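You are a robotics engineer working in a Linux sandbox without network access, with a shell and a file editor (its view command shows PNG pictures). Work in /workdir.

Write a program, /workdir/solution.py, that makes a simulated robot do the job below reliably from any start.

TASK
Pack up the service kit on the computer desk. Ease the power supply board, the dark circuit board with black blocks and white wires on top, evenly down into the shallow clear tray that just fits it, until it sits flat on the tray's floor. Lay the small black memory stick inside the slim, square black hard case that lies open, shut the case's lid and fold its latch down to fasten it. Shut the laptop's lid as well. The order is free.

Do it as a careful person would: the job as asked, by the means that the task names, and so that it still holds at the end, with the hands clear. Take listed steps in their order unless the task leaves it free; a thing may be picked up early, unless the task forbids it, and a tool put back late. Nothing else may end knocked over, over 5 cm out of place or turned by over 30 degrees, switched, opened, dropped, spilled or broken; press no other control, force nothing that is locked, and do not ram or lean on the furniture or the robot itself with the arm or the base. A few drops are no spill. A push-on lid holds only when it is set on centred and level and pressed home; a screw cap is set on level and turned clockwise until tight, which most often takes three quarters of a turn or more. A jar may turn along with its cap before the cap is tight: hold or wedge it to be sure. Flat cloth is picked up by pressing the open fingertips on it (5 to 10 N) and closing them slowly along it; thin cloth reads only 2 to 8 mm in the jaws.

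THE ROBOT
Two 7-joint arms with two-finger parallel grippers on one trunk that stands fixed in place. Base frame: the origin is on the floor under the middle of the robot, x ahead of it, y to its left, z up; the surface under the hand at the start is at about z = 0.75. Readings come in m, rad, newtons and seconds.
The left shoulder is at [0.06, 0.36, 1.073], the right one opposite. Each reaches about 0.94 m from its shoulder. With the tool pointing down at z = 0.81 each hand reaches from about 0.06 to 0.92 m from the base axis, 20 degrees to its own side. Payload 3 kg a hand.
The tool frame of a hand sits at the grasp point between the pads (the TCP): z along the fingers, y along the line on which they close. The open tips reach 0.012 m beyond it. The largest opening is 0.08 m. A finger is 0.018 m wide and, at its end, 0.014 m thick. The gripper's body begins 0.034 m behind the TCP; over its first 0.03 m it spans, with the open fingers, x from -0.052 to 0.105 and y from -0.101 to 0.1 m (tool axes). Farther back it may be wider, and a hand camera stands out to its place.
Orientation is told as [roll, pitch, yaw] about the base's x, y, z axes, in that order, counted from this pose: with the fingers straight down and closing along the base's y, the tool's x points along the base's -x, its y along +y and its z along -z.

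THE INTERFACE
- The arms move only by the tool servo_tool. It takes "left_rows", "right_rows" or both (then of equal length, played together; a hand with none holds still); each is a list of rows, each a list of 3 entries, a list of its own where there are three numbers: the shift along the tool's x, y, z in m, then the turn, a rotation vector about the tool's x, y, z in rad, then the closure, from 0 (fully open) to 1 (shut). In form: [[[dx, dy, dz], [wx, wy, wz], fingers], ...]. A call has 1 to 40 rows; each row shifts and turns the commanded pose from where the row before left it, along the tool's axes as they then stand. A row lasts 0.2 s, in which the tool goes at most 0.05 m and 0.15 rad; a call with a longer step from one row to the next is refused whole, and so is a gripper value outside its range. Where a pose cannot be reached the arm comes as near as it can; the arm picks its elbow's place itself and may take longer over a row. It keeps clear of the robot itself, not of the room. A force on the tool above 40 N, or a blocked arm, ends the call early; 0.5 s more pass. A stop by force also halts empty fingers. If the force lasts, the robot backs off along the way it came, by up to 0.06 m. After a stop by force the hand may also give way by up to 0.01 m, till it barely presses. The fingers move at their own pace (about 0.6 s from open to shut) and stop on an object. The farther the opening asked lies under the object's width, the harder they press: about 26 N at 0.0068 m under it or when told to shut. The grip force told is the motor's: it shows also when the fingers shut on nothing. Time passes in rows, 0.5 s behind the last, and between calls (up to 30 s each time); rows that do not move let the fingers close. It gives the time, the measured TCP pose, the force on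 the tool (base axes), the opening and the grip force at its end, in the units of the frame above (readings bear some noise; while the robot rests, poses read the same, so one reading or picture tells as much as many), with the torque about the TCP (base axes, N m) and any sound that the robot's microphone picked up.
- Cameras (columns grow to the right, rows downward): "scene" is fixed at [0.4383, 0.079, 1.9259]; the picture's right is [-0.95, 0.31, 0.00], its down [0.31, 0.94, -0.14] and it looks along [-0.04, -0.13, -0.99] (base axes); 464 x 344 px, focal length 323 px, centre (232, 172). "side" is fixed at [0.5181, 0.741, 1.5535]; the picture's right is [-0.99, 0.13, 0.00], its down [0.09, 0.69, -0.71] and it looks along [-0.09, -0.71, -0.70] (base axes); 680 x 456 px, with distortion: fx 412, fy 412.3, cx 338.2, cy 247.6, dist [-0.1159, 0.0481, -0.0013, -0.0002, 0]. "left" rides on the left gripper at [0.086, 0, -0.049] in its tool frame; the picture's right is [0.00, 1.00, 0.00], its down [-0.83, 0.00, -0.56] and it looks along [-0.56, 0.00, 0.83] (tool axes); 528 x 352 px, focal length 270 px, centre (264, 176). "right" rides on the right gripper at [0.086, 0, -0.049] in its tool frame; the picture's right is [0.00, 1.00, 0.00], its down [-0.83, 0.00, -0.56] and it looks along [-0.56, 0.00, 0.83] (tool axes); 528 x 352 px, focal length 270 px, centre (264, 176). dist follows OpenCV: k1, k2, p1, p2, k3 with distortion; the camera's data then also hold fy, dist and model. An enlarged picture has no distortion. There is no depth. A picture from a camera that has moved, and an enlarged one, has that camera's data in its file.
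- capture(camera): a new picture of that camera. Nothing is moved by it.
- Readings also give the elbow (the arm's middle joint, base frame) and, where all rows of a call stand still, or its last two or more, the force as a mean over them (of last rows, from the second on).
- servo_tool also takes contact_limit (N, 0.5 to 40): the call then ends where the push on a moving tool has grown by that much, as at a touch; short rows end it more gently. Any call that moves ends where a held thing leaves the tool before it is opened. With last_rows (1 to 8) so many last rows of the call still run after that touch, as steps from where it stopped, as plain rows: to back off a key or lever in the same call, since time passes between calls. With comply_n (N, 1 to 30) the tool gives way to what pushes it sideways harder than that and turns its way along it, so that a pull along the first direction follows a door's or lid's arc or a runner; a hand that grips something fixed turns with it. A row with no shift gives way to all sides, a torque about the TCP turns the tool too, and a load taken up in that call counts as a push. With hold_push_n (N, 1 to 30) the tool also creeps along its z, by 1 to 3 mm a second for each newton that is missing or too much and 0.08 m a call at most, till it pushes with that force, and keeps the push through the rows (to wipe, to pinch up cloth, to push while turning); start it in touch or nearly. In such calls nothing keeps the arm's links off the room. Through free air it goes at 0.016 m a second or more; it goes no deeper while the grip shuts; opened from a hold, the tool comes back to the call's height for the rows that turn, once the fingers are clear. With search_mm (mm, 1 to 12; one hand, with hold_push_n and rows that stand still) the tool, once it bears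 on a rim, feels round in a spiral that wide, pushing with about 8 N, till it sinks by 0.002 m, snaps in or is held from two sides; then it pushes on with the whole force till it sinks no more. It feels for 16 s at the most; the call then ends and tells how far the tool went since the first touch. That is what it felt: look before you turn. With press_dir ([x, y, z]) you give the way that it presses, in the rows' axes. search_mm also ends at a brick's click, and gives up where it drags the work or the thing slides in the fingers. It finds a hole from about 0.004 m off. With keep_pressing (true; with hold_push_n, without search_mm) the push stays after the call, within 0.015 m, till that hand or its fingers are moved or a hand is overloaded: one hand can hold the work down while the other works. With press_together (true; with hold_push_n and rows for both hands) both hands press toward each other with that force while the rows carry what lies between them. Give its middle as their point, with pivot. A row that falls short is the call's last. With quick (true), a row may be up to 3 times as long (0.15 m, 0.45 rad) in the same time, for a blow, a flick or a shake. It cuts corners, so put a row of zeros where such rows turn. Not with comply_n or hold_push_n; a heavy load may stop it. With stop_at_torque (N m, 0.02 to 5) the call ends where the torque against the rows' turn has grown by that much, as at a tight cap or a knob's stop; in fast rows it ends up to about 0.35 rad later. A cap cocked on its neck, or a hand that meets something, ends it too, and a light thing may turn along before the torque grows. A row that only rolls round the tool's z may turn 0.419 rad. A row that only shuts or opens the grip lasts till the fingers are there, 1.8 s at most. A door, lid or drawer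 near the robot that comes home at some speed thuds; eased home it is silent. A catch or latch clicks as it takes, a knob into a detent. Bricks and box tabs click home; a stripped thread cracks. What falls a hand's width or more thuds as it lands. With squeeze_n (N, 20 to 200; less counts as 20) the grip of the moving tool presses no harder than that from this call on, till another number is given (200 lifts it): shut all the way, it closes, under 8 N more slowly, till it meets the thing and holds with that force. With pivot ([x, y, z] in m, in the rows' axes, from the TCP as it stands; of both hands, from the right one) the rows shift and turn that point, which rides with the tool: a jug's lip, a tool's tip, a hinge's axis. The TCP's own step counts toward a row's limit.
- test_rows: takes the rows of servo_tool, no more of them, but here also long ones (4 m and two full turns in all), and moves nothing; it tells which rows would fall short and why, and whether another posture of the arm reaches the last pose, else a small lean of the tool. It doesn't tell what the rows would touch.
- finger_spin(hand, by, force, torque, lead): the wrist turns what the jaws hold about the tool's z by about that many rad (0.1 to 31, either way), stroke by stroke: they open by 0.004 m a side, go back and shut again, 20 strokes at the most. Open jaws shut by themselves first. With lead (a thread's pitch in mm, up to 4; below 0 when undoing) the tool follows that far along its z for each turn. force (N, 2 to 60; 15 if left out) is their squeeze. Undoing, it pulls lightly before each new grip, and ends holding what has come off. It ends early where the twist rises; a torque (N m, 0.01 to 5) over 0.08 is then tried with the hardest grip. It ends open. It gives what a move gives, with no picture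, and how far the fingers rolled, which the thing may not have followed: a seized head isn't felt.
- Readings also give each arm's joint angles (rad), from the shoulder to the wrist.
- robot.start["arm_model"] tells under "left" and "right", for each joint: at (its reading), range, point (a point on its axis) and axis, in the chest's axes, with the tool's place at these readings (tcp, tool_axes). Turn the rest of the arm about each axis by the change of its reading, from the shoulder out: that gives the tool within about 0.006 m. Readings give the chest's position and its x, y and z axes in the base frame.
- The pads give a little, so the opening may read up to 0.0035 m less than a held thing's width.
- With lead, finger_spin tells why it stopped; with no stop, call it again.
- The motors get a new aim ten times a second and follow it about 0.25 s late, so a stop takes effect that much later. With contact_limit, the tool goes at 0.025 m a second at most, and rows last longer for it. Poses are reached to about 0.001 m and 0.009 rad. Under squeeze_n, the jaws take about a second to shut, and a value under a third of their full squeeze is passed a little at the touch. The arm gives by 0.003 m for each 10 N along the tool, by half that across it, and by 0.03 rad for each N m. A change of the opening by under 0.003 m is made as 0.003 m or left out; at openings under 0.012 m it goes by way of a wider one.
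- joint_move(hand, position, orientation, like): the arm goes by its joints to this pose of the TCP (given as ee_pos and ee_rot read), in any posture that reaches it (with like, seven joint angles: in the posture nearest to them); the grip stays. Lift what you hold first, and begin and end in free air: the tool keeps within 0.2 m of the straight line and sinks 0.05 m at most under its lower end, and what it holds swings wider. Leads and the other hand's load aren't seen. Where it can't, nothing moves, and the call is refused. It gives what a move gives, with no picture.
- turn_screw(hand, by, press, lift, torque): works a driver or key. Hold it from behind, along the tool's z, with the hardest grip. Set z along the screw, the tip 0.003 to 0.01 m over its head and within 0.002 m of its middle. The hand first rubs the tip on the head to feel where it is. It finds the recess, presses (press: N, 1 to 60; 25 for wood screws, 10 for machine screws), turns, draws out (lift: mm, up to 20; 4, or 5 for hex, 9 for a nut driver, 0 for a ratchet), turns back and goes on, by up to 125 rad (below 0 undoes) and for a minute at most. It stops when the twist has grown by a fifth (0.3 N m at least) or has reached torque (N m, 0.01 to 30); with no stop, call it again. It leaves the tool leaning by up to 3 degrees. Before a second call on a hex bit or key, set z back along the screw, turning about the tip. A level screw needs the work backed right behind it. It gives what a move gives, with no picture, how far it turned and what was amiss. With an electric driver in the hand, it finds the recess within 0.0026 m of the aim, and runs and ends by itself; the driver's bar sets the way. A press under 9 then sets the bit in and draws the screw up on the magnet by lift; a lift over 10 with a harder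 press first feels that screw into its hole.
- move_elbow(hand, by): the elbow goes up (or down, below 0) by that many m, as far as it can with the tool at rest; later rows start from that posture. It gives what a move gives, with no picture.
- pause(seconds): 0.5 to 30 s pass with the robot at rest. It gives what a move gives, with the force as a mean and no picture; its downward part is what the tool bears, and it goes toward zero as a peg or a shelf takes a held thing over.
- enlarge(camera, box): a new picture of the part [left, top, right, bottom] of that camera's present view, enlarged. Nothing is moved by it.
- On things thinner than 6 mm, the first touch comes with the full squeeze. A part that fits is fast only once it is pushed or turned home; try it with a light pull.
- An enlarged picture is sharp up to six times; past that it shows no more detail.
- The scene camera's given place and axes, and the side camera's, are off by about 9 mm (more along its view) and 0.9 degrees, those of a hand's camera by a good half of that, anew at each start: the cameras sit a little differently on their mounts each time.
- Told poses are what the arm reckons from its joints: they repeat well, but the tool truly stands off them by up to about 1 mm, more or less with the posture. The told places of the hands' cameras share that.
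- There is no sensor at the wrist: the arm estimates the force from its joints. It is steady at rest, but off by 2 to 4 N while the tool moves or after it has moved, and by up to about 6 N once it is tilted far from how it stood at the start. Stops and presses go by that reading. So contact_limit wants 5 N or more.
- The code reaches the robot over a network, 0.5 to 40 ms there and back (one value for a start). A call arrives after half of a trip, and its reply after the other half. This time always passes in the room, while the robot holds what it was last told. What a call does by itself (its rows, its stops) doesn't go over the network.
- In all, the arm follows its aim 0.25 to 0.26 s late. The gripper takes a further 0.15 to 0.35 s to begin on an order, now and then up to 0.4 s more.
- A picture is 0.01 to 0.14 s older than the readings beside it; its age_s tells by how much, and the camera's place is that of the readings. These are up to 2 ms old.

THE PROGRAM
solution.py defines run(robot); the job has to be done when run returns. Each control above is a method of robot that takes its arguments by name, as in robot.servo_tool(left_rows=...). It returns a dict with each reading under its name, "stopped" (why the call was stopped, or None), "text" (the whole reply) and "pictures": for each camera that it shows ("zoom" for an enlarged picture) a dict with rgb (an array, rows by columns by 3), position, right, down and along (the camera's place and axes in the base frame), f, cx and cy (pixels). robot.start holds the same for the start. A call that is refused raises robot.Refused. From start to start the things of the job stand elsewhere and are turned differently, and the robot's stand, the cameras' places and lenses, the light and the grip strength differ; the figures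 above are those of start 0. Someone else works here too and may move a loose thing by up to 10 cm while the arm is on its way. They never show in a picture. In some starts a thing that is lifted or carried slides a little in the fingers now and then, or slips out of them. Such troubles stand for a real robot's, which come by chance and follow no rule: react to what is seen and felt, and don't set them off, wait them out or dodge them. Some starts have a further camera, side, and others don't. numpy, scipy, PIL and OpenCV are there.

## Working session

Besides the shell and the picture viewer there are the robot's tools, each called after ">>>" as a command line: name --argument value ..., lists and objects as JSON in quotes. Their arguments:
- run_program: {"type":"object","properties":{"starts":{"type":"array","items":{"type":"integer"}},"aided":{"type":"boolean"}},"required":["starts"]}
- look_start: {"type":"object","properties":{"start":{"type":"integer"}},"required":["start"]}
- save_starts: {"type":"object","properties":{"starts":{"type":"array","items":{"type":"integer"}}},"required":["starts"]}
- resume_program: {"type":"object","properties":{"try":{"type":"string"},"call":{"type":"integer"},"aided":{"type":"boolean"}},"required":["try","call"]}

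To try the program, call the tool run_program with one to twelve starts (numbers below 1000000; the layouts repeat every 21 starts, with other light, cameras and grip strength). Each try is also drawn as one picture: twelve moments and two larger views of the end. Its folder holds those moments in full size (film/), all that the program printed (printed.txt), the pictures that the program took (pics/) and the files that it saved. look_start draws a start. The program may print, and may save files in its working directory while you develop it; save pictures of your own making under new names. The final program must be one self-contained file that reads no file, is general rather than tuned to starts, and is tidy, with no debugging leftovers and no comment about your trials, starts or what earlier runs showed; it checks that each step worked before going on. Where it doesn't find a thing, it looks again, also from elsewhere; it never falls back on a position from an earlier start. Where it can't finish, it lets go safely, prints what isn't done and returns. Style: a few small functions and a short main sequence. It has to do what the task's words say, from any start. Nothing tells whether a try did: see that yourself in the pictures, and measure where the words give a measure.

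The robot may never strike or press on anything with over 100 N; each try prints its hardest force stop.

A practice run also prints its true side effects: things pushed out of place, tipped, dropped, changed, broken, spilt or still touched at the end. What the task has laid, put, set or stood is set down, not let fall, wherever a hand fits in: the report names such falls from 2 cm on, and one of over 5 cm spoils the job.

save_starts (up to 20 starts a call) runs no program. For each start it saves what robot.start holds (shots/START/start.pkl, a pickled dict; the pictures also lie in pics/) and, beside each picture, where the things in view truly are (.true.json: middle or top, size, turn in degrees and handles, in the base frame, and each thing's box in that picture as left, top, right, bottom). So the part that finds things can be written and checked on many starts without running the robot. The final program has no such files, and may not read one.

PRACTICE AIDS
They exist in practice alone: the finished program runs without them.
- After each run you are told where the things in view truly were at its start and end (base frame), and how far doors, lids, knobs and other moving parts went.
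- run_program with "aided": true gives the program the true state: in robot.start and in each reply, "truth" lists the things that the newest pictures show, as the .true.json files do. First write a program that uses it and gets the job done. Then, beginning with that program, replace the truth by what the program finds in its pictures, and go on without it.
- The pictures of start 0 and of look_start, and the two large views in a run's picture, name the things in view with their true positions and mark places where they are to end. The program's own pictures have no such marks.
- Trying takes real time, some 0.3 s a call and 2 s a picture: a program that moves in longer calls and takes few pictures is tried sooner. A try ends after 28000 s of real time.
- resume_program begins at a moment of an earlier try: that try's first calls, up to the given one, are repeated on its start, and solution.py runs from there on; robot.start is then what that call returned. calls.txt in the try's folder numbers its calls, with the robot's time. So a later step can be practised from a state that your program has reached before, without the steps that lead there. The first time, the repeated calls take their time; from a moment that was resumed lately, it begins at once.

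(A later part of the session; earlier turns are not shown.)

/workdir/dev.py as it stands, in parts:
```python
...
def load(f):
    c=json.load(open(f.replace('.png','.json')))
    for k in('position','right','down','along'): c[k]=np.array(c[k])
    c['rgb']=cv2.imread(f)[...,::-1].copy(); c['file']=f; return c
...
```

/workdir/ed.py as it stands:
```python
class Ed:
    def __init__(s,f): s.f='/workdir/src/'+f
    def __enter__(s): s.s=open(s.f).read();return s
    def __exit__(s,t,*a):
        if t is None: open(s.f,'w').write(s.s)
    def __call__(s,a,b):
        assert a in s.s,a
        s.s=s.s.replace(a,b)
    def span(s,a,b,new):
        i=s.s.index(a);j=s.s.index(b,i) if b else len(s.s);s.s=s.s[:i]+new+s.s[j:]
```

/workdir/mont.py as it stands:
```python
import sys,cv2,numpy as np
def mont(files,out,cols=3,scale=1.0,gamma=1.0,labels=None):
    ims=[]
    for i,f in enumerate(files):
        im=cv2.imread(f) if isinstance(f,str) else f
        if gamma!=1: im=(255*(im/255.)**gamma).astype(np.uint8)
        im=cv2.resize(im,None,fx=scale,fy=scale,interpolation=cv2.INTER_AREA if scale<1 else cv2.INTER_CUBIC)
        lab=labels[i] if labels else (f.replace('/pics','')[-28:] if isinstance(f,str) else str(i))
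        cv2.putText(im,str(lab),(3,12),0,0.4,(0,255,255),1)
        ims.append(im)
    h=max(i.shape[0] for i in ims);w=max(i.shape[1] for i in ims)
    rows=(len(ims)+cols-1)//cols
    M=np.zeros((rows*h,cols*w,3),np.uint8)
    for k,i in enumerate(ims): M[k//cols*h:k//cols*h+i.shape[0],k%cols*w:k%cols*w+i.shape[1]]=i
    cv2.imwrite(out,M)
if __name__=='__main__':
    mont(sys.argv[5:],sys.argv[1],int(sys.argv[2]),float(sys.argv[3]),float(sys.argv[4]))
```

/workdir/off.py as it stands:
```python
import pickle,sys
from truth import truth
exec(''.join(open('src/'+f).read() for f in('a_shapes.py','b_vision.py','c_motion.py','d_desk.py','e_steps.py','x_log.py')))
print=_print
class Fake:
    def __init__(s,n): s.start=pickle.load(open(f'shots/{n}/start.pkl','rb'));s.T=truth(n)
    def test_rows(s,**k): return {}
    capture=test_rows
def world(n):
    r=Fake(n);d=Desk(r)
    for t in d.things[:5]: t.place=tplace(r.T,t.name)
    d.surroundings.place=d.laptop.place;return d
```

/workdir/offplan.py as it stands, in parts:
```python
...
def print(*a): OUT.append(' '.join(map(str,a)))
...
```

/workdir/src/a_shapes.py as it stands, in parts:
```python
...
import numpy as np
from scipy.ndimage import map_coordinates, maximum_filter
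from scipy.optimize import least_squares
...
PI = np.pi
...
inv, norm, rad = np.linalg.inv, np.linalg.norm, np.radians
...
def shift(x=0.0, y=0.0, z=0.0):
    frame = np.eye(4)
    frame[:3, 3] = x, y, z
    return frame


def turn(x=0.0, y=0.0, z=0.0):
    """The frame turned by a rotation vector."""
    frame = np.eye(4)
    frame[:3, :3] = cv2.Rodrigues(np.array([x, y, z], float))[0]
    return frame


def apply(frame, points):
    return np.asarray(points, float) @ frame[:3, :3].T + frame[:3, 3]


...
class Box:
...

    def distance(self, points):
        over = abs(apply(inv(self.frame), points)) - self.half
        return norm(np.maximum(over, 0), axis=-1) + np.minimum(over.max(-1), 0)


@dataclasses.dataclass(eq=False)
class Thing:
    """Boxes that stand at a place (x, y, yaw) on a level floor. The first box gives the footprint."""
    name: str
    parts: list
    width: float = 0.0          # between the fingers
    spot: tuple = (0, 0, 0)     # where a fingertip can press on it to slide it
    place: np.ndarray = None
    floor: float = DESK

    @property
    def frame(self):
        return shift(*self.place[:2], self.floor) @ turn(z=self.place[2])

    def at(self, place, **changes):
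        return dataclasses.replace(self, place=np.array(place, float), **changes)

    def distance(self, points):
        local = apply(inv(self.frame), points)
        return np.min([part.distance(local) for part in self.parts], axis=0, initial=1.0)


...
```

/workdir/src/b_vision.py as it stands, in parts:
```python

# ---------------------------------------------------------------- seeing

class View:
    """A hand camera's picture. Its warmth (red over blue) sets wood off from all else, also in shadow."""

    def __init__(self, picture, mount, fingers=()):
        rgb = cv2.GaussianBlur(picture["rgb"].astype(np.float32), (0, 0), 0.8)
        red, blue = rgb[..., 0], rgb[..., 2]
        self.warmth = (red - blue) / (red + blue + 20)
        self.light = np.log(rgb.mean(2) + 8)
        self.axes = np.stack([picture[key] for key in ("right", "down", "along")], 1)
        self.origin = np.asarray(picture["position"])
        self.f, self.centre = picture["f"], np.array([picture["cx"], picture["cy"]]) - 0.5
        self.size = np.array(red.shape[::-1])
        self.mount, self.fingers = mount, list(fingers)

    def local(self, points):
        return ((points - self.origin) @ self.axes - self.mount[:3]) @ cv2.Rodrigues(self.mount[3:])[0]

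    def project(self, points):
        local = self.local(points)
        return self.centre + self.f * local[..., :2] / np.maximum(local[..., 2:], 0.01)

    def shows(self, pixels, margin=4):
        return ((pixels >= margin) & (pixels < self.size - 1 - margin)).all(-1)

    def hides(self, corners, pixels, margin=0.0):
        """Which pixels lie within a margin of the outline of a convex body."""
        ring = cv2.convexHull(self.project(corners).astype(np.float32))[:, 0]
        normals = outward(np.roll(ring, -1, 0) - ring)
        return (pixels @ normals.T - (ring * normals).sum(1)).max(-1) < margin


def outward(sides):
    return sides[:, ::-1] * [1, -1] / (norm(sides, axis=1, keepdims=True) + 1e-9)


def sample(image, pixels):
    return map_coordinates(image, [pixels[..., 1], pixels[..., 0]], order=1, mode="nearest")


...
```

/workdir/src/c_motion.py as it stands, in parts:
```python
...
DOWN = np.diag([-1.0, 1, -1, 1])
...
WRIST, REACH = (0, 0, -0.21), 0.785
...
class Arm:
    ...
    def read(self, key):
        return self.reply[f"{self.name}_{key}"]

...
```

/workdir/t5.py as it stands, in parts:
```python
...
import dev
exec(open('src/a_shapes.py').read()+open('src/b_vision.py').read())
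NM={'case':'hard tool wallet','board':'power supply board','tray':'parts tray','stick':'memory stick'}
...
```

```bash
cd /workdir && python3 rep.py 011 2>&1 | cut -c1-200 | head -70
```

```text
22 elbow gap 0.151 tucks 18 {"left joints allow a turn about the tool's z of": [4.712, -3.316], "right joints allow a turn about the tool's z of": [3.316, -4.712], 'taken': '', '
23 elbow gap 0.198 tucks 18 {"left joints allow a turn about the tool's z of": [4.712, -3.316], "right joints allow a turn about the tool's z of": [3.316, -4.712], 'taken': '', '
26 elbow gap 0.216 tucks 22 {"left joints allow a turn about the tool's z of": [4.712, -3.316], "right joints allow a turn about the tool's z of": [3.316, -4.712], 'taken': '', '
    slide 273 board travel [ -9.   0. -10.   0.] [-11.  -0. -14.   3.]
28 elbow gap 0.192 tucks 67 {"left joints allow a turn about the tool's z of": [4.712, -3.316], "right joints allow a turn about the tool's z of": [3.316, -4.712], 'taken': '', '
31 elbow gap 0.128 tucks 11 {"left joints allow a turn about the tool's z of": [4.712, -3.316], "right joints allow a turn about the tool's z of": [3.316, -4.712], 'taken': '', '
34 elbow gap 0.109 tucks 9 {"left joints allow a turn about the tool's z of": [4.712, -3.316], "right joints allow a turn about the tool's z of": [2.793, -4.887], 'taken': '', '
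38 elbow gap 0.160 tucks 22 {"left joints allow a turn about the tool's z of": [4.712, -3.316], "right joints allow a turn about the tool's z of": [3.316, -4.712], 'taken': '', '
39 elbow gap 0.157 tucks 26 {"left joints allow a turn about the tool's z of": [4.712, -3.316], "right joints allow a turn about the tool's z of": [3.316, -4.712], 'taken': '', '
    slide 123 board pick [-9.  1. -9.  0.] [ -9.  -1. -25.   0.]
40 elbow gap 0.208 tucks 25 {"left joints allow a turn about the tool's z of": [4.712, -3.316], "right joints allow a turn about the tool's z of": [3.316, -4.712], 'taken': '', '
44 elbow gap 0.199 tucks 19 {"left joints allow a turn about the tool's z of": [4.712, -3.316], "right joints allow a turn about the tool's z of": [3.316, -4.712], 'taken': '', '
52 elbow gap 0.127 tucks 27 {"left joints allow a turn about the tool's z of": [4.712, -3.316], "right joints allow a turn about the tool's z of": [3.316, -4.712], 'taken': '', '
    slide 128 board pick [-9. -0. -9.  0.] [ -9.  -0. -24.   0.]
55 elbow gap 0.134 tucks 29 {"left joints allow a turn about the tool's z of": [4.712, -3.316], "right joints allow a turn about the tool's z of": [3.316, -4.712], 'taken': '', '
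    slide 86 stick travel [  7.   0. -10.   0.] [  7.  -0. -11.   4.]
```

View /workdir/start0/pics/000_side.png

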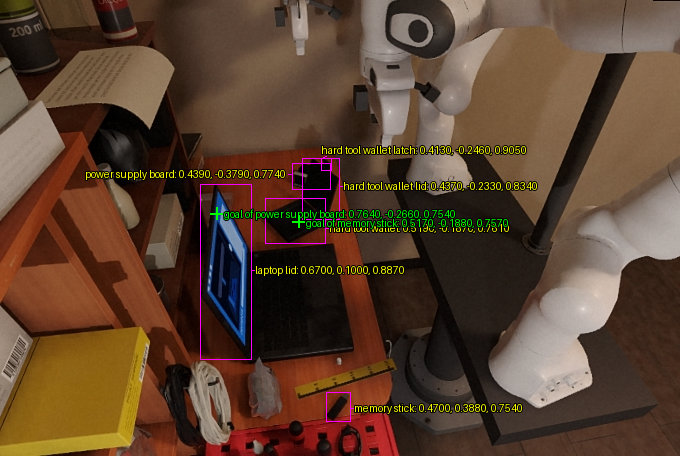

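```bash
cd /workdir && ls runs/011_start34/pics | grep png | tr '\n' ' '; python3 mont.py v/a.png 3 0.9 0.7 $(ls runs/011_start34/pics/*.png | grep -v "/000_" | head -12); python3 - <<'E'
import pickle,numpy as np
L=pickle.load(open('runs/011_start34/log.pkl','rb'));k=-1
for e in L:
    if 'o' not in e: print('>>',e['text'][-100:]);continue
    k+=1;o=e['o']
    if k>len(L)-32 and 'right_elbow' in o and e['call']!='capture': print(k,e['call'][:5],'/'.join(e['stack'][:3]),o['right_ee_pos'],np.round(o['right_ee_rot'],2),np.round(o['right_joint angles'],2),o['right_elbow'][1],(o.get('stopped') or '')[:60])
print(L[0]['T']['laptop lid']['pivot'])
E
```

```text
000_left.png 000_right.png 000_scene.png 000_side.png 004_scene.png 005_left.png 008_left.png 012_left.png 017_left.png 021_left.png 029_right.png 036_right.png 041_right.png 044_right.png 049_right.png 054_right.png 067_left.png 077_left.png 089_right.png 092_right.png 099_scene.png 56 servo shut_laptop/approach/travel [0.2994, -0.3695, 1.17] [ 0. -0.  0.] [-0.15 -1.06  0.07  2.64  0.06  1.56 -0.12] -0.319 
58 servo shut_laptop/approach/grip [0.2996, -0.3698, 1.1699] [ 0. -0.  0.] [-0.15 -1.06  0.07  2.64  0.06  1.56 -0.12] -0.319 
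59 servo shut_laptop/move/servo [0.2996, -0.3698, 1.1699] [ 0. -0.  0.] [-0.15 -1.06  0.07  2.64  0.06  1.56 -0.12] -0.319 
60 servo shut_laptop/move/servo [0.2997, -0.37, 1.1698] [ 0. -0.  0.] [-0.15 -1.06  0.07  2.64  0.06  1.56 -0.12] -0.319 
61 servo shut_laptop/touch/servo [0.2996, -0.3699, 1.1699] [ 0. -0.  0.] [-0.15 -1.06  0.07  2.64  0.06  1.56 -0.12] -0.319 
62 servo shut_laptop/touch/servo [0.2996, -0.3698, 1.1699] [ 0. -0.  0.] [-0.15 -1.06  0.07  2.64  0.06  1.56 -0.12] -0.319 stopped in row 8 (left hand): the force on the tool changed 
63 servo shut_laptop/rise/servo [0.2996, -0.3697, 1.1699] [ 0. -0.  0.] [-0.15 -1.06  0.07  2.64  0.06  1.56 -0.12] -0.319 
65 servo stow_stick/make_room/choose [0.2997, -0.3698, 1.1699] [ 0. -0.  0.] [-0.15 -1.06  0.07  2.64  0.06  1.56 -0.12] -0.319 
66 servo stow_stick/make_room/choose [0.2997, -0.3699, 1.1698] [ 0. -0.  0.] [-0.15 -1.06  0.07  2.64  0.06  1.56 -0.12] -0.319 
69 servo stow_stick/pick/approach [0.3258, -0.1474, 1.0679] [0.   0.   0.48] [ 0.16 -0.74  0.47  2.68  0.34  1.16 -0.09] -0.3479 
70 joint stow_stick/pick/approach [0.3259, -0.1471, 1.0677] [-0.    0.    0.47] [ 0.66 -0.66  0.02  2.69  0.01  1.1   0.2 ] -0.437 
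71 servo stow_stick/pick/approach [0.3523, 0.0744, 0.967] [0.   0.   0.94] [ 0.8   0.07  0.17  2.28 -0.01  0.8   0.04] -0.2761 
72 servo stow_stick/pick/approach [0.3795, 0.2976, 0.8639] [ 0.   -0.    1.42] [ 0.96  0.82  0.2   1.4  -0.18  0.94 -0.21] -0.1159 
73 joint stow_stick/pick/approach [0.3793, 0.2977, 0.8637] [ 0.   -0.    1.42] [ 1.07  0.81  0.07  1.4  -0.06  0.93 -0.27] -0.1081 
75 servo stow_stick/pick/approach [0.3792, 0.2977, 0.8637] [ 0.   -0.    1.42] [ 1.07  0.81  0.07  1.4  -0.06  0.93 -0.27] -0.1081 
76 servo stow_stick/pick/move [0.3811, 0.2969, 0.8045] [0.   0.   1.42] [ 1.06  0.91  0.07  1.38 -0.07  0.86 -0.27] -0.0949 
>> moved stick 0.03
>> stow_stick: the stick has been moved
78 servo recover/rise/servo [0.3809, 0.297, 0.9046] [0.   0.   1.42] [ 1.05  0.75  0.09  1.39 -0.07  1.   -0.27] -0.1179 
79 servo _survey/park/travel [0.3531, 0.0745, 0.9925] [0.   0.   0.94] [0.95 0.03 0.02 2.25 0.   0.86 0.04] -0.285 
80 servo _survey/park/travel [0.3281, -0.1467, 1.0827] [-0.   -0.    0.48] [ 0.8  -0.67 -0.11  2.66 -0.08  1.15  0.26] -0.4612 
81 servo _survey/park/travel [0.3238, -0.1703, 1.0834] [-0.01  0.01  0.42] [ 0.7  -0.72 -0.06  2.69 -0.05  1.18  0.25] -0.4579 stopped in row 3 (right hand): the arm was blocked (forearm 
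>> d): the arm was blocked (forearm on something outside); the commanded pose is now the measured one)

>> d): the arm was blocked (forearm on something outside); the commanded pose is now the measured one)

[0.649, 0.15, 0.775]
```

View /workdir/v/a.png

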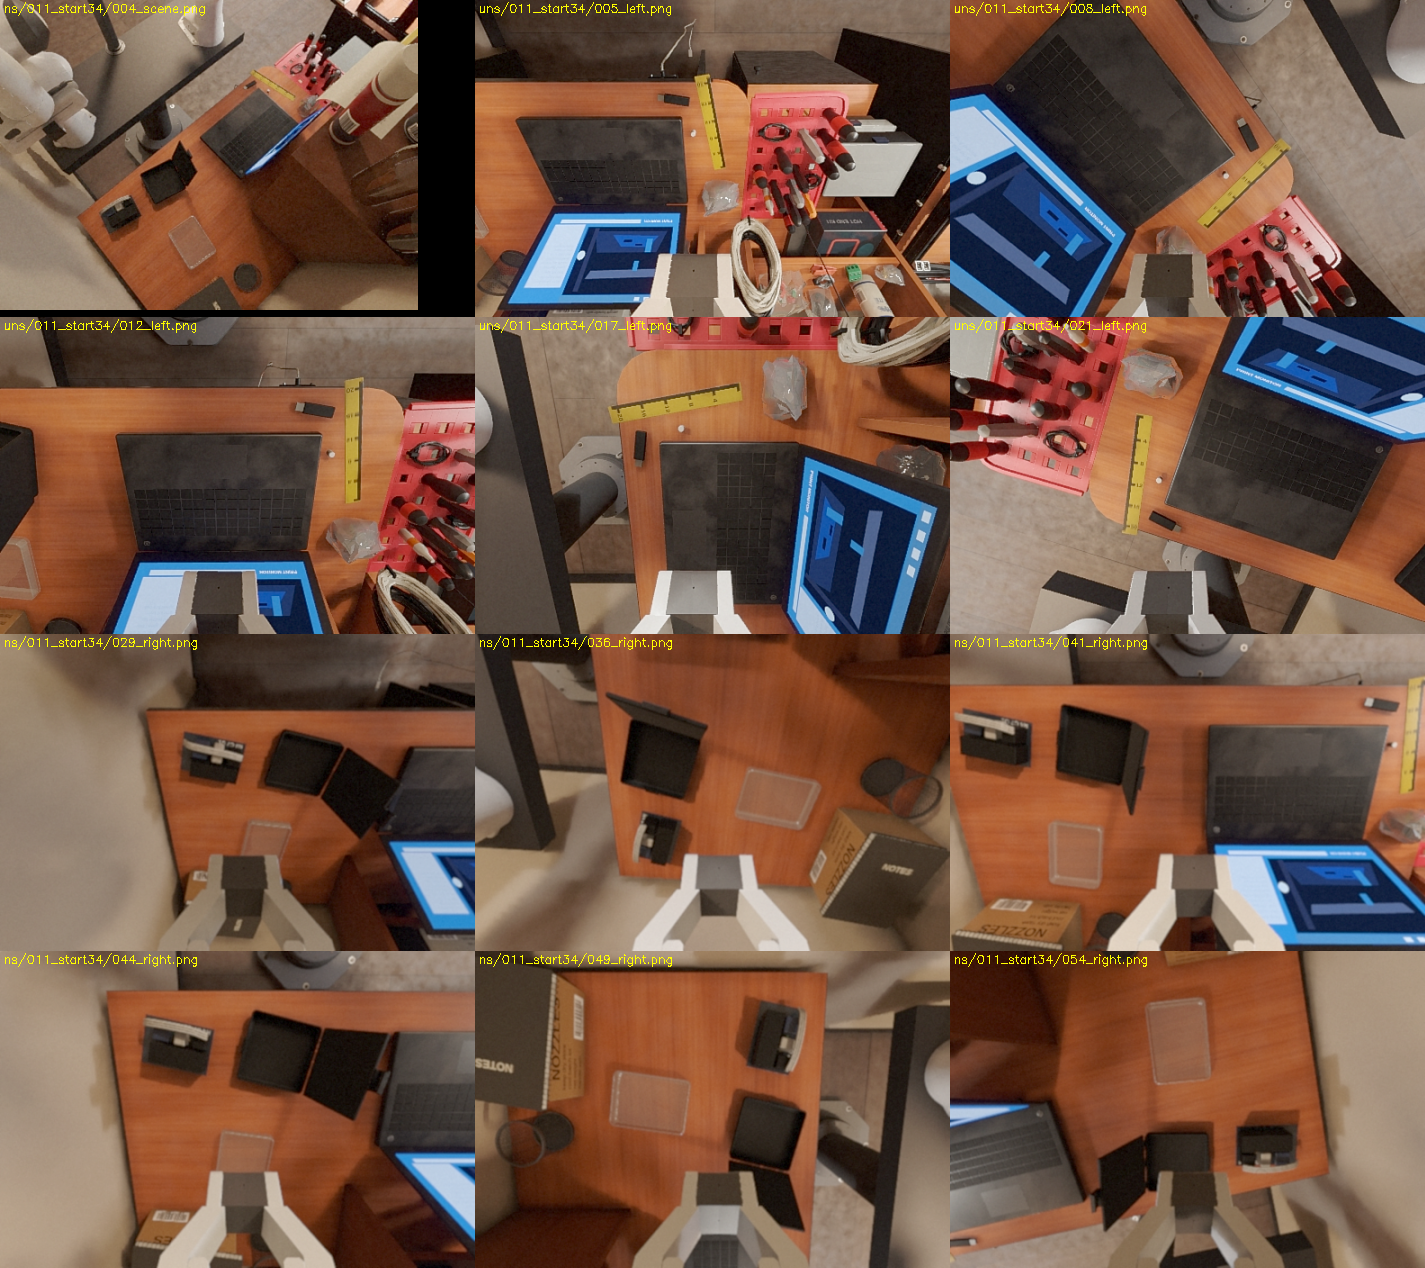

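```bash
cd /workdir && cat > t8.py <<'E'
exec(open('off.py').read())
import glob
def elbow(pose,sh):
    w=apply(pose,WRIST)-sh;out=np.r_[w[:2]/norm(w[:2]),0];w=w-.088*out;d=norm(w)
    a=np.arctan2(w[2],w@out)+np.arccos(np.clip((.327**2+d*d-.393**2)/(2*.327*d),-1,1))
    return sh+.327*(np.cos(a)*out+[0,0,np.sin(a)])
for f in sorted(glob.glob('runs/011_*/log.pkl')):
    L=[e for e in pickle.load(open(f,'rb')) if 'o' in e];wall=L[-1]['T']['laptop lid']['pivot'][1]-.72;last=None
    for k,e in enumerate(L):
        o=e['o']
        if 'right_rows' not in e['args'] and e['args'].get('hand')!='right' or 'right_elbow' not in o: continue
        p=shift(*o['right_ee_pos'])@turn(*Rotation.from_euler('xyz',o['right_ee_rot']).as_rotvec())@DOWN
        m=elbow(p,np.array([.06,-.36,1.073]));g=o['right_elbow'][1]-wall
        if g<.165: print(f[14:16],k,e['call'][:5],e['stack'][0],np.round(o['right_ee_pos'],2),np.round(o['right_ee_rot'],1),np.round(o['right_joint angles'][:3],2),'gap %.3f model %.3f'%(g,m[1]-wall),np.round(m-o['right_elbow'],3))
E
python3 t8.py; python3 show.py 011_start28 shut_case | grep -v "travel\|tuck" | head -24 | cut -c1-220
```

```text
22 47 servo _survey [ 0.54 -0.3   1.16] [0.  0.3 2.4] [ 0.62 -0.37 -0.35] gap 0.162 model 0.201 [-0.015  0.039  0.003]
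22 175 servo park [ 0.34 -0.26  1.04] [ 0.  -0.   0.5] [ 0.35 -0.8  -0.01] gap 0.151 model 0.153 [-0.001  0.002  0.   ]
31 69 joint stow_stick [ 0.32 -0.18  1.07] [-0.   0.   0.4] [ 0.58 -0.74  0.02] gap 0.128 model 0.124 [ 0.002 -0.004 -0.   ]
34 70 joint stow_stick [ 0.33 -0.15  1.07] [-0.   0.   0.5] [ 0.66 -0.66  0.02] gap 0.133 model 0.130 [ 0.002 -0.003 -0.   ]
34 80 servo _survey [ 0.33 -0.15  1.08] [-0.  -0.   0.5] [ 0.8  -0.67 -0.11] gap 0.109 model 0.129 [-0.017  0.02   0.001]
34 81 servo _survey [ 0.32 -0.17  1.08] [-0.   0.   0.4] [ 0.7  -0.72 -0.06] gap 0.112 model 0.123 [-0.009  0.011  0.001]
38 99 joint stow_stick [ 0.37 -0.17  1.05] [-0.  0. -0.] [ 0.55 -0.56  0.01] gap 0.160 model 0.157 [ 0.001 -0.003 -0.   ]
39 135 servo recover [ 0.58 -0.43  0.82] [0.  0.  1.3] [-0.31  0.37  0.16] gap 0.164 model 0.184 [0.001 0.02  0.002]
39 136 servo recover [ 0.51 -0.43  0.8 ] [-0.  -0.   1.7] [-0.4   0.32  0.21] gap 0.157 model 0.183 [0.002 0.026 0.003]
39 203 servo _survey [ 0.37 -0.29  1.1 ] [0.  0.  0.3] [ 0.29 -0.78 -0.07] gap 0.157 model 0.176 [-0.005  0.019  0.001]
52 73 joint stow_stick [ 0.32 -0.18  1.07] [-0.  -0.   0.4] [ 0.58 -0.74  0.02] gap 0.127 model 0.122 [ 0.002 -0.005  0.   ]
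55 69 joint stow_stick [ 0.33 -0.15  1.07] [-0.   0.   0.5] [ 0.66 -0.65  0.02] gap 0.134 model 0.130 [ 0.002 -0.004  0.   ]
124  pproach/_confirm capture 
125 160.1 se/approach/grip r [0.8555 -0.3466 0.9248] y-0.30 F[2.9 -0.5 -0.7] w0.0   
126 162.8 shut_case/move r [0.861 -0.3233 0.8802] y-0.29 F[0.0 -0.1 2.0] w0.0   
127 167.9 shut_case/move r [0.6794 -0.2671 0.8055] y-0.29 F[2.4 0.5 -0.3] w0.0  heard:thud {'allet lid': -0.0 'let latch': 79.9}
128 168.8 shut_case/touch r [0.6803 -0.268 0.7988] y-0.30 F[2.8 1.2 1.1] w0.0   
129 170.4 shut_case/touch r [0.68 -0.2669 0.7967] y-0.30 F[2.6 1.5 2.4] w0.0  the force on the tool c  
130 171.7 shut_case/rise r [0.6796 -0.2676 0.8958] y-0.29 F[0.2 -0.4 -1.1] w0.0   
   >> shut_case: the case's lid does not lie on its rim
263  pproach/_confirm capture 
264 327.2 se/approach/grip r [0.8551 -0.346 0.9242] y-0.30 F[2.3 0.4 0.4] w0.0   
265 329.9 shut_case/move r [0.8616 -0.3233 0.8808] y-0.30 F[1.4 0.0 1.4] w0.0   
266 335.1 shut_case/move r [0.6792 -0.2688 0.804] y-0.29 F[2.2 0.6 3.3] w0.0   
267 336.0 shut_case/touch r [0.6786 -0.2667 0.7999] y-0.29 F[3.0 0.2 1.7] w0.0   
268 337.5 shut_case/touch r [0.6794 -0.2674 0.7969] y-0.29 F[1.9 1.0 3.1] w0.0  the force on the tool c  
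269 338.8 shut_case/rise r [0.6798 -0.2677 0.896] y-0.30 F[2.7 0.7 -1.5] w0.0   
   >> shut_case: the case's lid does not lie on its rim
372  pproach/_confirm capture 
373 463.6 se/approach/grip r [0.855 -0.346 0.9257] y-0.29 F[1.0 0.3 0.5] w0.0   
374 466.3 shut_case/move r [0.8621 -0.3229 0.8808] y-0.29 F[1.2 -0.9 1.2] w0.0   
375 471.4 shut_case/move r [0.6791 -0.2672 0.8043] y-0.30 F[2.0 1.3 -0.4] w0.0   
376 472.3 shut_case/touch r [0.68 -0.2673 0.7986] y-0.29 F[1.4 0.0 1.5] w0.0   
377 474.0 shut_case/touch r [0.6799 -0.2672 0.7967] y-0.30 F[1.4 0.2 2.6] w0.0  the force on the tool c  
378 475.3 shut_case/rise r [0.6789 -0.2668 0.8965] y-0.30 F[1.0 0.3 -1.1] w0.0   {'let latch': 80.0}
   >> shut_case: the case's lid does not lie on its rim
```

```bash
cd /workdir && cat > ds.py <<'E'
# pictures of a try with their log entries
import pickle,glob,json,cv2,numpy as np
def pics(run,load=True):
    L=[e for e in pickle.load(open(f'runs/{run}/log.pkl','rb')) if 'o' in e]
    F=[f for f in sorted(glob.glob(f'runs/{run}/pics/*.png'),key=lambda f:int(f.split('/')[-1].split('_')[0])) if '/000_' not in f]
    out=[];last=None
    for k,e in enumerate(L):
        if 'right_ee_pos' in e['o']: last=e['o']
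        if e['call'] in('capture','enlarge'): out.append(dict(e,k=k,o=last,hand=e['args']['camera'],tag='/'.join(e['stack'])))
    assert len(out)==len(F),(len(out),len(F))
    for c,f in zip(out,F):
        c['file']=f
        if load: c.update(json.load(open(f.replace('.png','.json'))));c['rgb']=cv2.imread(f)[...,::-1].copy()
    return out
E
python3 - <<'E'
from ds import *
from mont import mont
D=pics('011_start39');S=[c for c in D if 'survey' not in c['tag'] and c['hand']!='scene']
print([(c['k'],c['tag']) for c in S])
mont([c['file'] for c in S][:20],'v/a.png',4,.75,.7,[f"{c['k']} {c['tag']}" for c in S])
E
```

```text
[(56, 'shut_laptop/approach/_confirm'), (63, 'shut_laptop/_confirm'), (70, 'stow_stick/pick/approach/_confirm'), (73, 'stow_stick/pick/_confirm'), (76, 'stow_stick/pick'), (78, 'stow_stick/pick'), (89, 'stow_stick/approach/_confirm'), (95, 'stow_stick/_confirm'), (103, 'shut_case/approach/_confirm'), (110, 'shut_case/_confirm'), (116, 'seat_board/pick/approach/_confirm'), (119, 'seat_board/pick/_confirm'), (122, 'seat_board/pick'), (124, 'seat_board/pick'), (130, 'seat_board/approach/_confirm'), (196, 'fasten_latch/approach/_confirm'), (201, 'fasten_latch/_confirm'), (261, 'seat_board/pick/approach/_confirm'), (264, 'seat_board/pick/_confirm'), (267, 'seat_board/pick'), (269, 'seat_board/pick'), (275, 'seat_board/approach/_confirm'), (281, 'seat_board/_confirm')]
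```

View /workdir/v/a.png

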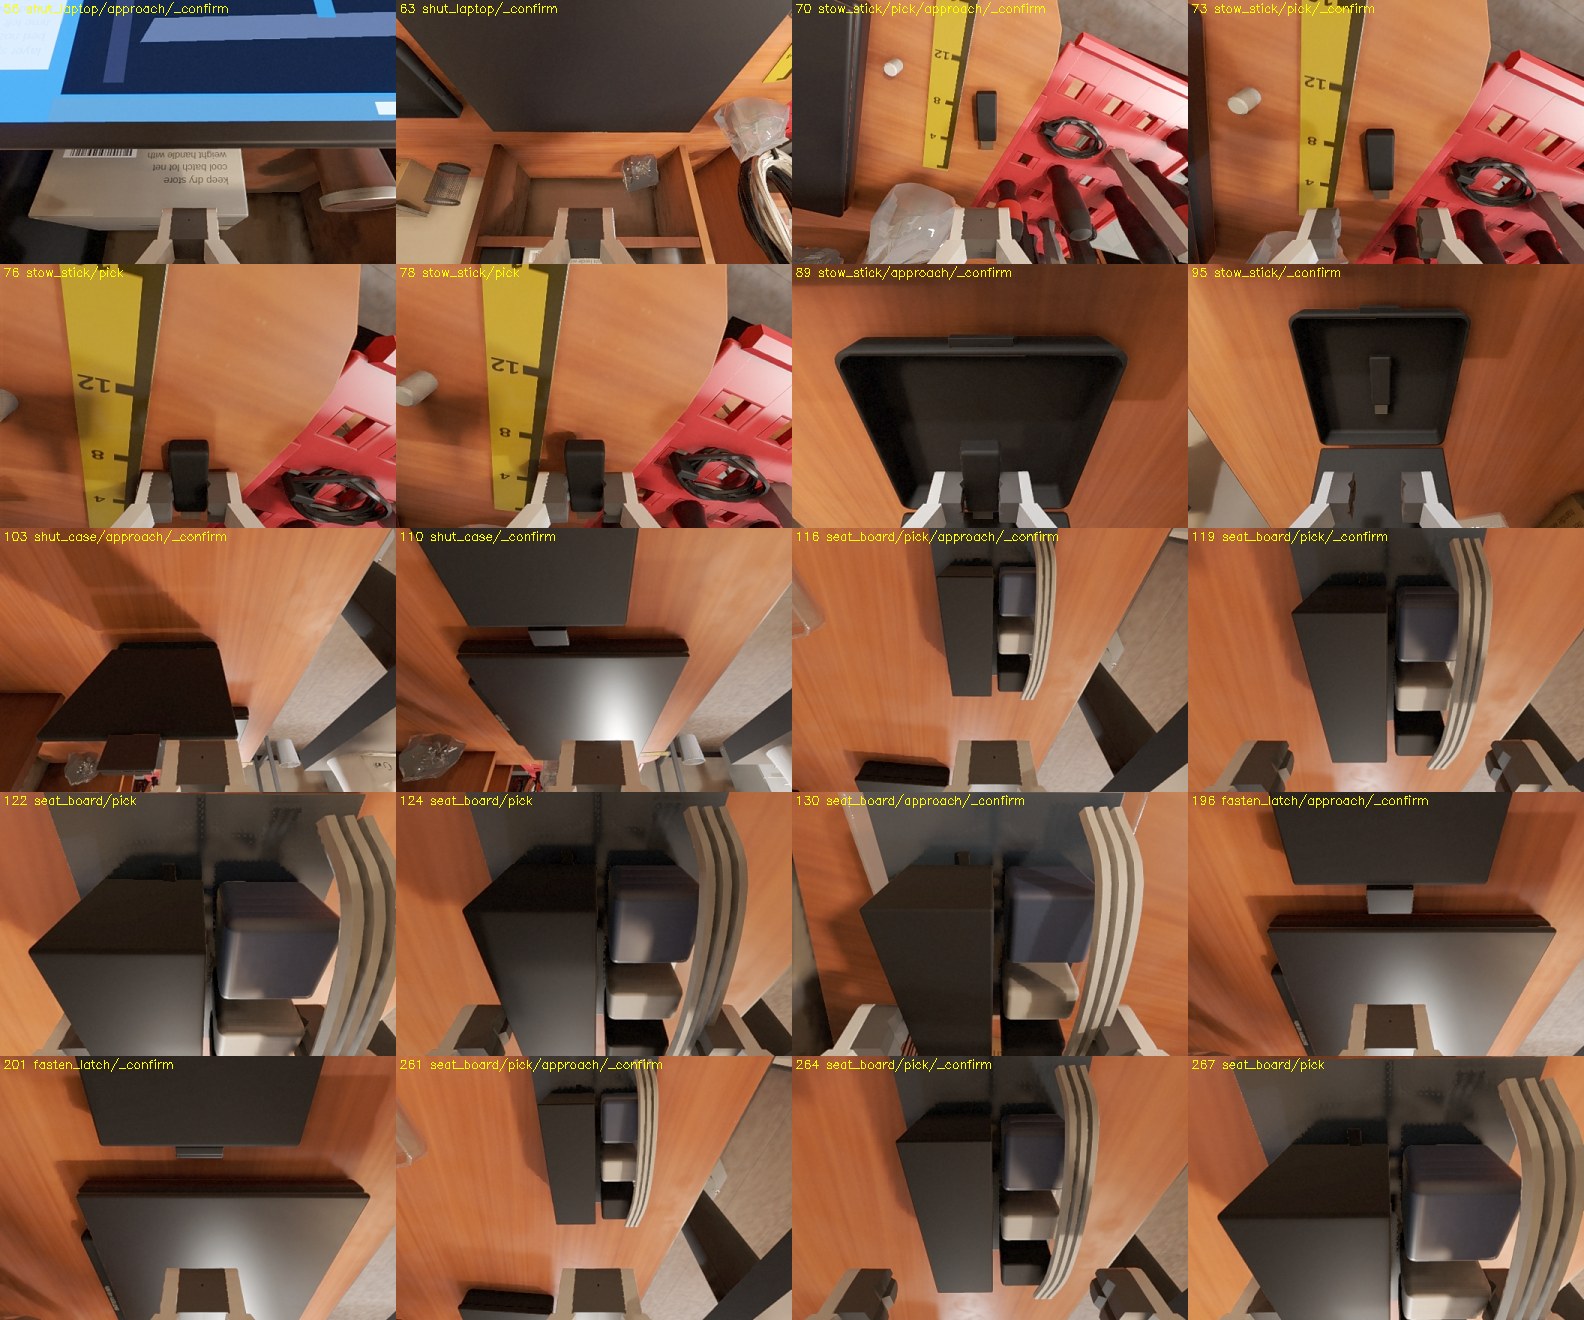

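```bash
cd /workdir && cp -r src src_011 && cat t5.py | head -14 && python3 - <<'E'
import pickle,glob
for f in sorted(glob.glob('runs/011_*/log.pkl')):
    L=[e for e in pickle.load(open(f,'rb')) if 'o' in e]
    print(f[14:16],[('/'.join(e['stack'][:2]),e['o']['heard']) for e in L if e['o'].get('heard')])
E
python3 - <<'E'
from ed import Ed
with Ed('a_shapes.py') as e:
    e('''def apply(frame, points):''','''def placed(x=0.0, y=0.0, z=0.0, yaw=0.0, lean_x=0.0, lean_y=0.0):
    """The frame at a place: turned by yaw and then leant about a level axis."""
    return shift(x, y, z) @ turn(lean_x, lean_y) @ turn(z=yaw)


def place_of(frame):
    lean = np.array([-frame[1, 2], frame[0, 2]]) / np.sinc(np.arccos(min(frame[2, 2], 1)) / PI)
    level = turn(*-lean) @ frame
    return np.array([*frame[:3, 3], np.arctan2(level[1, 0], level[0, 0]), *lean])


def apply(frame, points):''')
    e.span('@dataclasses.dataclass','    def distance(self, points):\n        local','''@dataclasses.dataclass(eq=False)
class Thing:
    """Boxes at a place. The first box gives the footprint."""
    name: str
    parts: list
    width: float = 0.0          # between the fingers
    spot: tuple = (0, 0, 0)     # where a fingertip can press on it to slide it
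    place: np.ndarray = None
    on_wood: bool = True

    @property
    def frame(self):
        return placed(*self.place)

    def at(self, frame, **changes):
        return dataclasses.replace(self, place=place_of(frame), **changes)

''')
    e('import map_coordinates, maximum_filter','import maximum_filter')
open('/workdir/src/b_vision.py','w').write('''

# ---------------------------------------------------------------- seeing

LEVEL, FREE = [0, 1, 3], [0, 1, 2, 3, 4, 5]     # which numbers of a place a fit may change


class View:
    """A hand camera's picture, with the camera's mount and the corners of the fingers in front of it."""

    def __init__(self, picture, mount, fingers):
        self.image = cv2.GaussianBlur(picture["rgb"][..., ::2].astype(np.float32), (0, 0), 0.8) + 10
        self.axes = np.stack([picture[key] for key in ("right", "down", "along")], 1)
        self.origin = np.asarray(picture["position"])
        self.f, self.centre = picture["f"], np.array([picture["cx"], picture["cy"]]) - 0.5
        self.size = np.array(self.image.shape[1::-1])
        self.mount, self.fingers = mount, fingers

    def local(self, points):
        return ((points - self.origin) @ self.axes - self.mount[:3]) @ cv2.Rodrigues(self.mount[3:])[0]

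    def project(self, points):
        local = self.local(points)
        return self.centre + self.f * local[..., :2] / np.maximum(local[..., 2:], 0.01)

    def scale(self, points):
        return self.f / np.maximum(self.local(points)[..., 2], 0.01)

    def colours(self, pixels):
        """Red and blue at a table of pixels."""
        return cv2.remap(self.image, pixels.astype(np.float32), None, cv2.INTER_LINEAR, borderMode=cv2.BORDER_REPLICATE)

    def shows(self, pixels, covers, gap=4):
        """Which pixels lie in the picture and keep a gap to the fingers and to other convex bodies."""
        shown = ((pixels >= 4) & (pixels < self.size - 5)).all(-1)
        for corners in self.fingers + covers:
            ring = cv2.convexHull(self.project(corners).astype(np.float32))[:, 0]
            normals = outward(np.roll(ring, -1, 0) - ring)
            shown &= (pixels @ normals.T - (ring * normals).sum(1)).max(-1) > gap
        return shown


def outward(sides):
    return sides[:, ::-1] * [1, -1] / (norm(sides, axis=1, keepdims=True) + 1e-9)


def contrast(inner, outer, on_wood):
    """How well a colour stands out. Wood is redder than all that lies on it, also in shadow."""
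    sums = inner.sum(-1), outer.sum(-1)
    if on_wood:
        return 2 * (outer[..., 0] / sums[1] - inner[..., 0] / sums[0])
    return abs(np.log(sums[1] / sums[0])) / 2


def bodies(things):
    return [apply(thing.frame, part.corners) for thing in things for part in thing.parts]


def outline(view, thing, others):
    """Points on the thing's free silhouette, in its own frame, and their outward normals in the picture."""
    frame, spacing, points, normals = thing.frame, thing.parts[0].half.max() / 14, [], []
    for part in (part for part in thing.parts if part.traced):
        pixels = view.project(apply(frame, part.corners))
        ring = cv2.convexHull(pixels.astype(np.float32), returnPoints=False)[:, 0]
        after = np.roll(ring, -1)
        counts = (norm(part.corners[after] - part.corners[ring], axis=1) / spacing).astype(int)
        counts[counts < 4] = 0
        side = np.repeat(np.arange(len(ring)), counts)
        along = np.concatenate([(np.arange(n) + 1) / (n + 1) for n in counts])[:, None]
        spots = part.corners[ring[side]] * (1 - along) + part.corners[after[side]] * along
        covers = bodies(others) + [apply(frame, other.corners) for other in thing.parts if other is not part]
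        keep = view.shows(view.project(apply(frame, spots)), covers, 1.5 + 0.002 * view.scale(apply(frame, spots)))
        points.append(spots[keep])
        normals.append(outward(pixels[after] - pixels[ring])[side][keep])
    return np.vstack(points), np.vstack(normals)


class Match:
    """A thing's outline points, each paired with the picture's best edge within reach (m)."""

    def __init__(self, view, thing, points, normals, reach):
        world = apply(thing.frame, points)
        pixels, scale = view.project(world), view.scale(world)
        span = np.clip(reach * scale, 3, 60)[:, None]
        offsets = np.arange(-int(span.max()) - 2, int(span.max()) + 3)
        colours = view.colours(pixels[:, None] + offsets[:, None] * normals[:, None])
        step = contrast(colours[:, :-2], colours[:, 2:], thing.on_wood)
        slope = step * colours[:, :-2].sum(-1) * colours[:, 2:].sum(-1)     # peaks midway through a blurred edge
        before, here, after = slope[:, :-2], slope[:, 1:-1], slope[:, 2:]
        merit = step[:, 1:-1] * (here >= before) * (here > after) * np.clip(1 - 0.6 * (offsets[2:-2] / span) ** 2, 0, 1)
        best = np.arange(len(points)), merit.argmax(1)
        bend = np.minimum(before[best] - 2 * here[best] + after[best], -1e-6)
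        edges = pixels + normals * (offsets[2:-2][best[1]] + (before[best] - after[best]) / (2 * bend))[:, None]
        good = merit[best] > 0.025
        self.view, self.thing, self.count = view, thing, len(points)
        self.points, self.edges = points[good], edges[good]
        self.weights = (normals / np.hypot(0.4, 0.0004 * scale)[:, None])[good]

    def misfit(self):
        return ((self.view.project(apply(self.thing.frame, self.points)) - self.edges) * self.weights).sum(1)


def fit(things, views, others=(), loose=LEVEL, mounts=()):
    """Moves the things, and the cameras' mounts if given, till the outlines lie on the pictures' edges.

    Returns how many outline points then lie on an edge, and how many are in view."""
    slack = np.r_[np.tile(np.repeat([0.01, 0.2], 3)[loose], len(things)), np.tile(np.repeat([0.001, 0.0018], 3), len(mounts))]
    split = len(loose) * len(things)

    def residuals(values):
        for thing, place in zip(things, values[:split].reshape(len(things), -1)):
            thing.place[loose] = place
        for mount, value in zip(mounts, values[split:].reshape(-1, 6)):
            mount[:] = value
        errors = np.concatenate([match.misfit() for match in matches]) / soft
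        return np.r_[soft * np.sign(errors) * np.sqrt(np.log1p(errors ** 2)), (values - prior) / slack]

    for reach, soft in ((0.012, 4), (0.005, 1.7), (0.003, 1)):
        matches = []
        for thing, view in itertools.product(things, views):
            points, normals = outline(view, thing, {*things, *others} - {thing})
            if len(points):
                matches.append(Match(view, thing, points, normals, reach))
        if not matches:
            return 0, 0
        start = np.concatenate([thing.place[loose] for thing in things] + list(mounts))
        prior = start * (np.arange(len(start)) < split)
        residuals(least_squares(residuals, start, x_scale=slack, max_nfev=10, ftol=1e-3).x)
    return sum((abs(match.misfit()) < 2.5).sum() for match in matches), sum(match.count for match in matches)


def likely_frames(thing, views, others, area):
    """The frames on top of a level box at which the thing's footprint stands out best."""
    part = thing.parts[0]
    cell = min(0.005, part.half[:2].min() / 3.5)
    pad = int(norm(part.half) / cell) + 5
    xs, ys = (np.arange(-half - pad * cell, half + pad * cell, cell) for half in area.half[:2])
    grid = apply(area.frame, np.stack(np.broadcast_arrays(xs[:, None], ys, part.half[2]), -1))
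    maps = [np.where(view.shows(view.project(grid), bodies(others), 1)[..., None], view.colours(view.project(grid)), np.nan)
            for view in views]
    rim = [(np.roll([sign, along], axis) * part.half[:2], np.roll([sign, 0], axis))
           for axis in (0, 1) for sign in (-1, 1)
           for along in np.linspace(-0.75, 0.75, 2 + int(3 * part.half[1 - axis] / part.half[:2].max()))]
    yaws = np.arange(0, PI, rad(7.5))
    scores = np.zeros((len(yaws), len(xs) - 2 * pad, len(ys) - 2 * pad), np.float32)
    maps = np.array(maps, np.float32)
    for score, yaw in zip(scores, yaws):
        for point, normal in rim:
            pair = (point + np.outer([-1.6, 2.6], normal * cell)) @ turn(z=yaw)[:2, :2].T
            inner, outer = (maps[:, i:i + score.shape[0], j:j + score.shape[1]]
                            for i, j in pad + np.rint(pair / cell).astype(int))
            score += np.nansum(np.tanh(contrast(inner, outer, thing.on_wood) / 0.2), 0)
    peaks = np.argwhere(scores == maximum_filter(scores, 9, mode=("wrap", "nearest", "nearest")))
    ways = 4 if abs(part.half[0] - part.half[1]) < 0.005 else 2
    return [area.frame @ placed(xs[pad + i], ys[pad + j], 0, yaws[k] + 2 * PI * way / ways) @ shift(*-part.frame[:2, 3])
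            for k, i, j in peaks[np.argsort(-scores[tuple(peaks.T)])[:5]] for way in range(ways)]


def search(thing, views, others, area):
    """The share of its outline that a thing shows at its best place in an area, and the thing at that place.

    Each picture is fitted by itself, since the camera's mount may not be known yet."""
    found = []
    for frame in likely_frames(thing, views, others, area):
        trials = [thing.at(frame) for _ in views]
        hits, counts = np.transpose([fit([trial], [view], others) for trial, view in zip(trials, views)])
        place = np.average([trial.place for trial in trials], 0, (hits * hits / (counts + 1)) ** 2 + 1e-9)
        found.append((hits.sum() / (counts.sum() + 20 * len(views)), thing.at(placed(*place))))
    search.all = found
    return max(found, key=lambda pair: pair[0])
''')
E
```

```text
import sys,time,pickle
import dev
exec(open('src/a_shapes.py').read()+open('src/b_vision.py').read())
NM={'case':'hard tool wallet','board':'power supply board','tray':'parts tray','stick':'memory stick'}
def tplace(T,n):
    if n=='laptop': return np.array([*T['laptop lid']['pivot'][:2],0.])
    t=T[NM[n]];return np.array([*(t.get('centre') or t['top'])[:2],rad(t['yaw'])])
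def mk(c,m):
    A=np.stack([c['right'],c['down'],c['along']],1);Ct=np.array([[0,1,0],[-.828,0,-.5605],[-.5605,0,.828]]).T
    R=A@Ct.T;F=np.eye(4);F[:3,:3]=R;F[:3,3]=c['position']-R@[.086,0,-.049]
    return View(c,m,[apply(F,[[x,y*w,z] for x in(-.012,.012) for y in(-1,1) for w,z in((.018,.015),(.035,-.034))])])
def err(t,T,per=2*PI):
    d=t.place-tplace(T,t.name);return f'{t.name} {d[0]*1e3:5.1f} {d[1]*1e3:5.1f} {np.degrees(wrap(d[2],PI if t.name=="tray" else 2*PI)):6.1f}'
if __name__=='__main__':
22 [('shut_case/move', 'thud'), ('fasten_latch/move', 'click')]
23 [('shut_case/move', 'thud'), ('fasten_latch/move', 'click')]
26 [('shut_case/move', 'thud'), ('fasten_latch/move', 'click')]
28 [('shut_laptop/touch', 'thud'), ('shut_case/move', 'thud'), ('fasten_latch/move', 'click')]
31 [('shut_case/move', 'thud'), ('fasten_latch/move', 'click')]
34 []
38 [('shut_case/move', 'thud'), ('fasten_latch/move', 'click')]
39 [('shut_case/move', 'thud'), ('fasten_latch/move', 'click')]
40 [('shut_case/move', 'thud'), ('fasten_latch/move', 'click')]
44 [('shut_case/move', 'thud'), ('fasten_latch/move', 'click')]
52 [('shut_case/move', 'thud'), ('fasten_latch/move', 'click')]
55 [('shut_case/move', 'thud'), ('fasten_latch/move', 'click')]
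```

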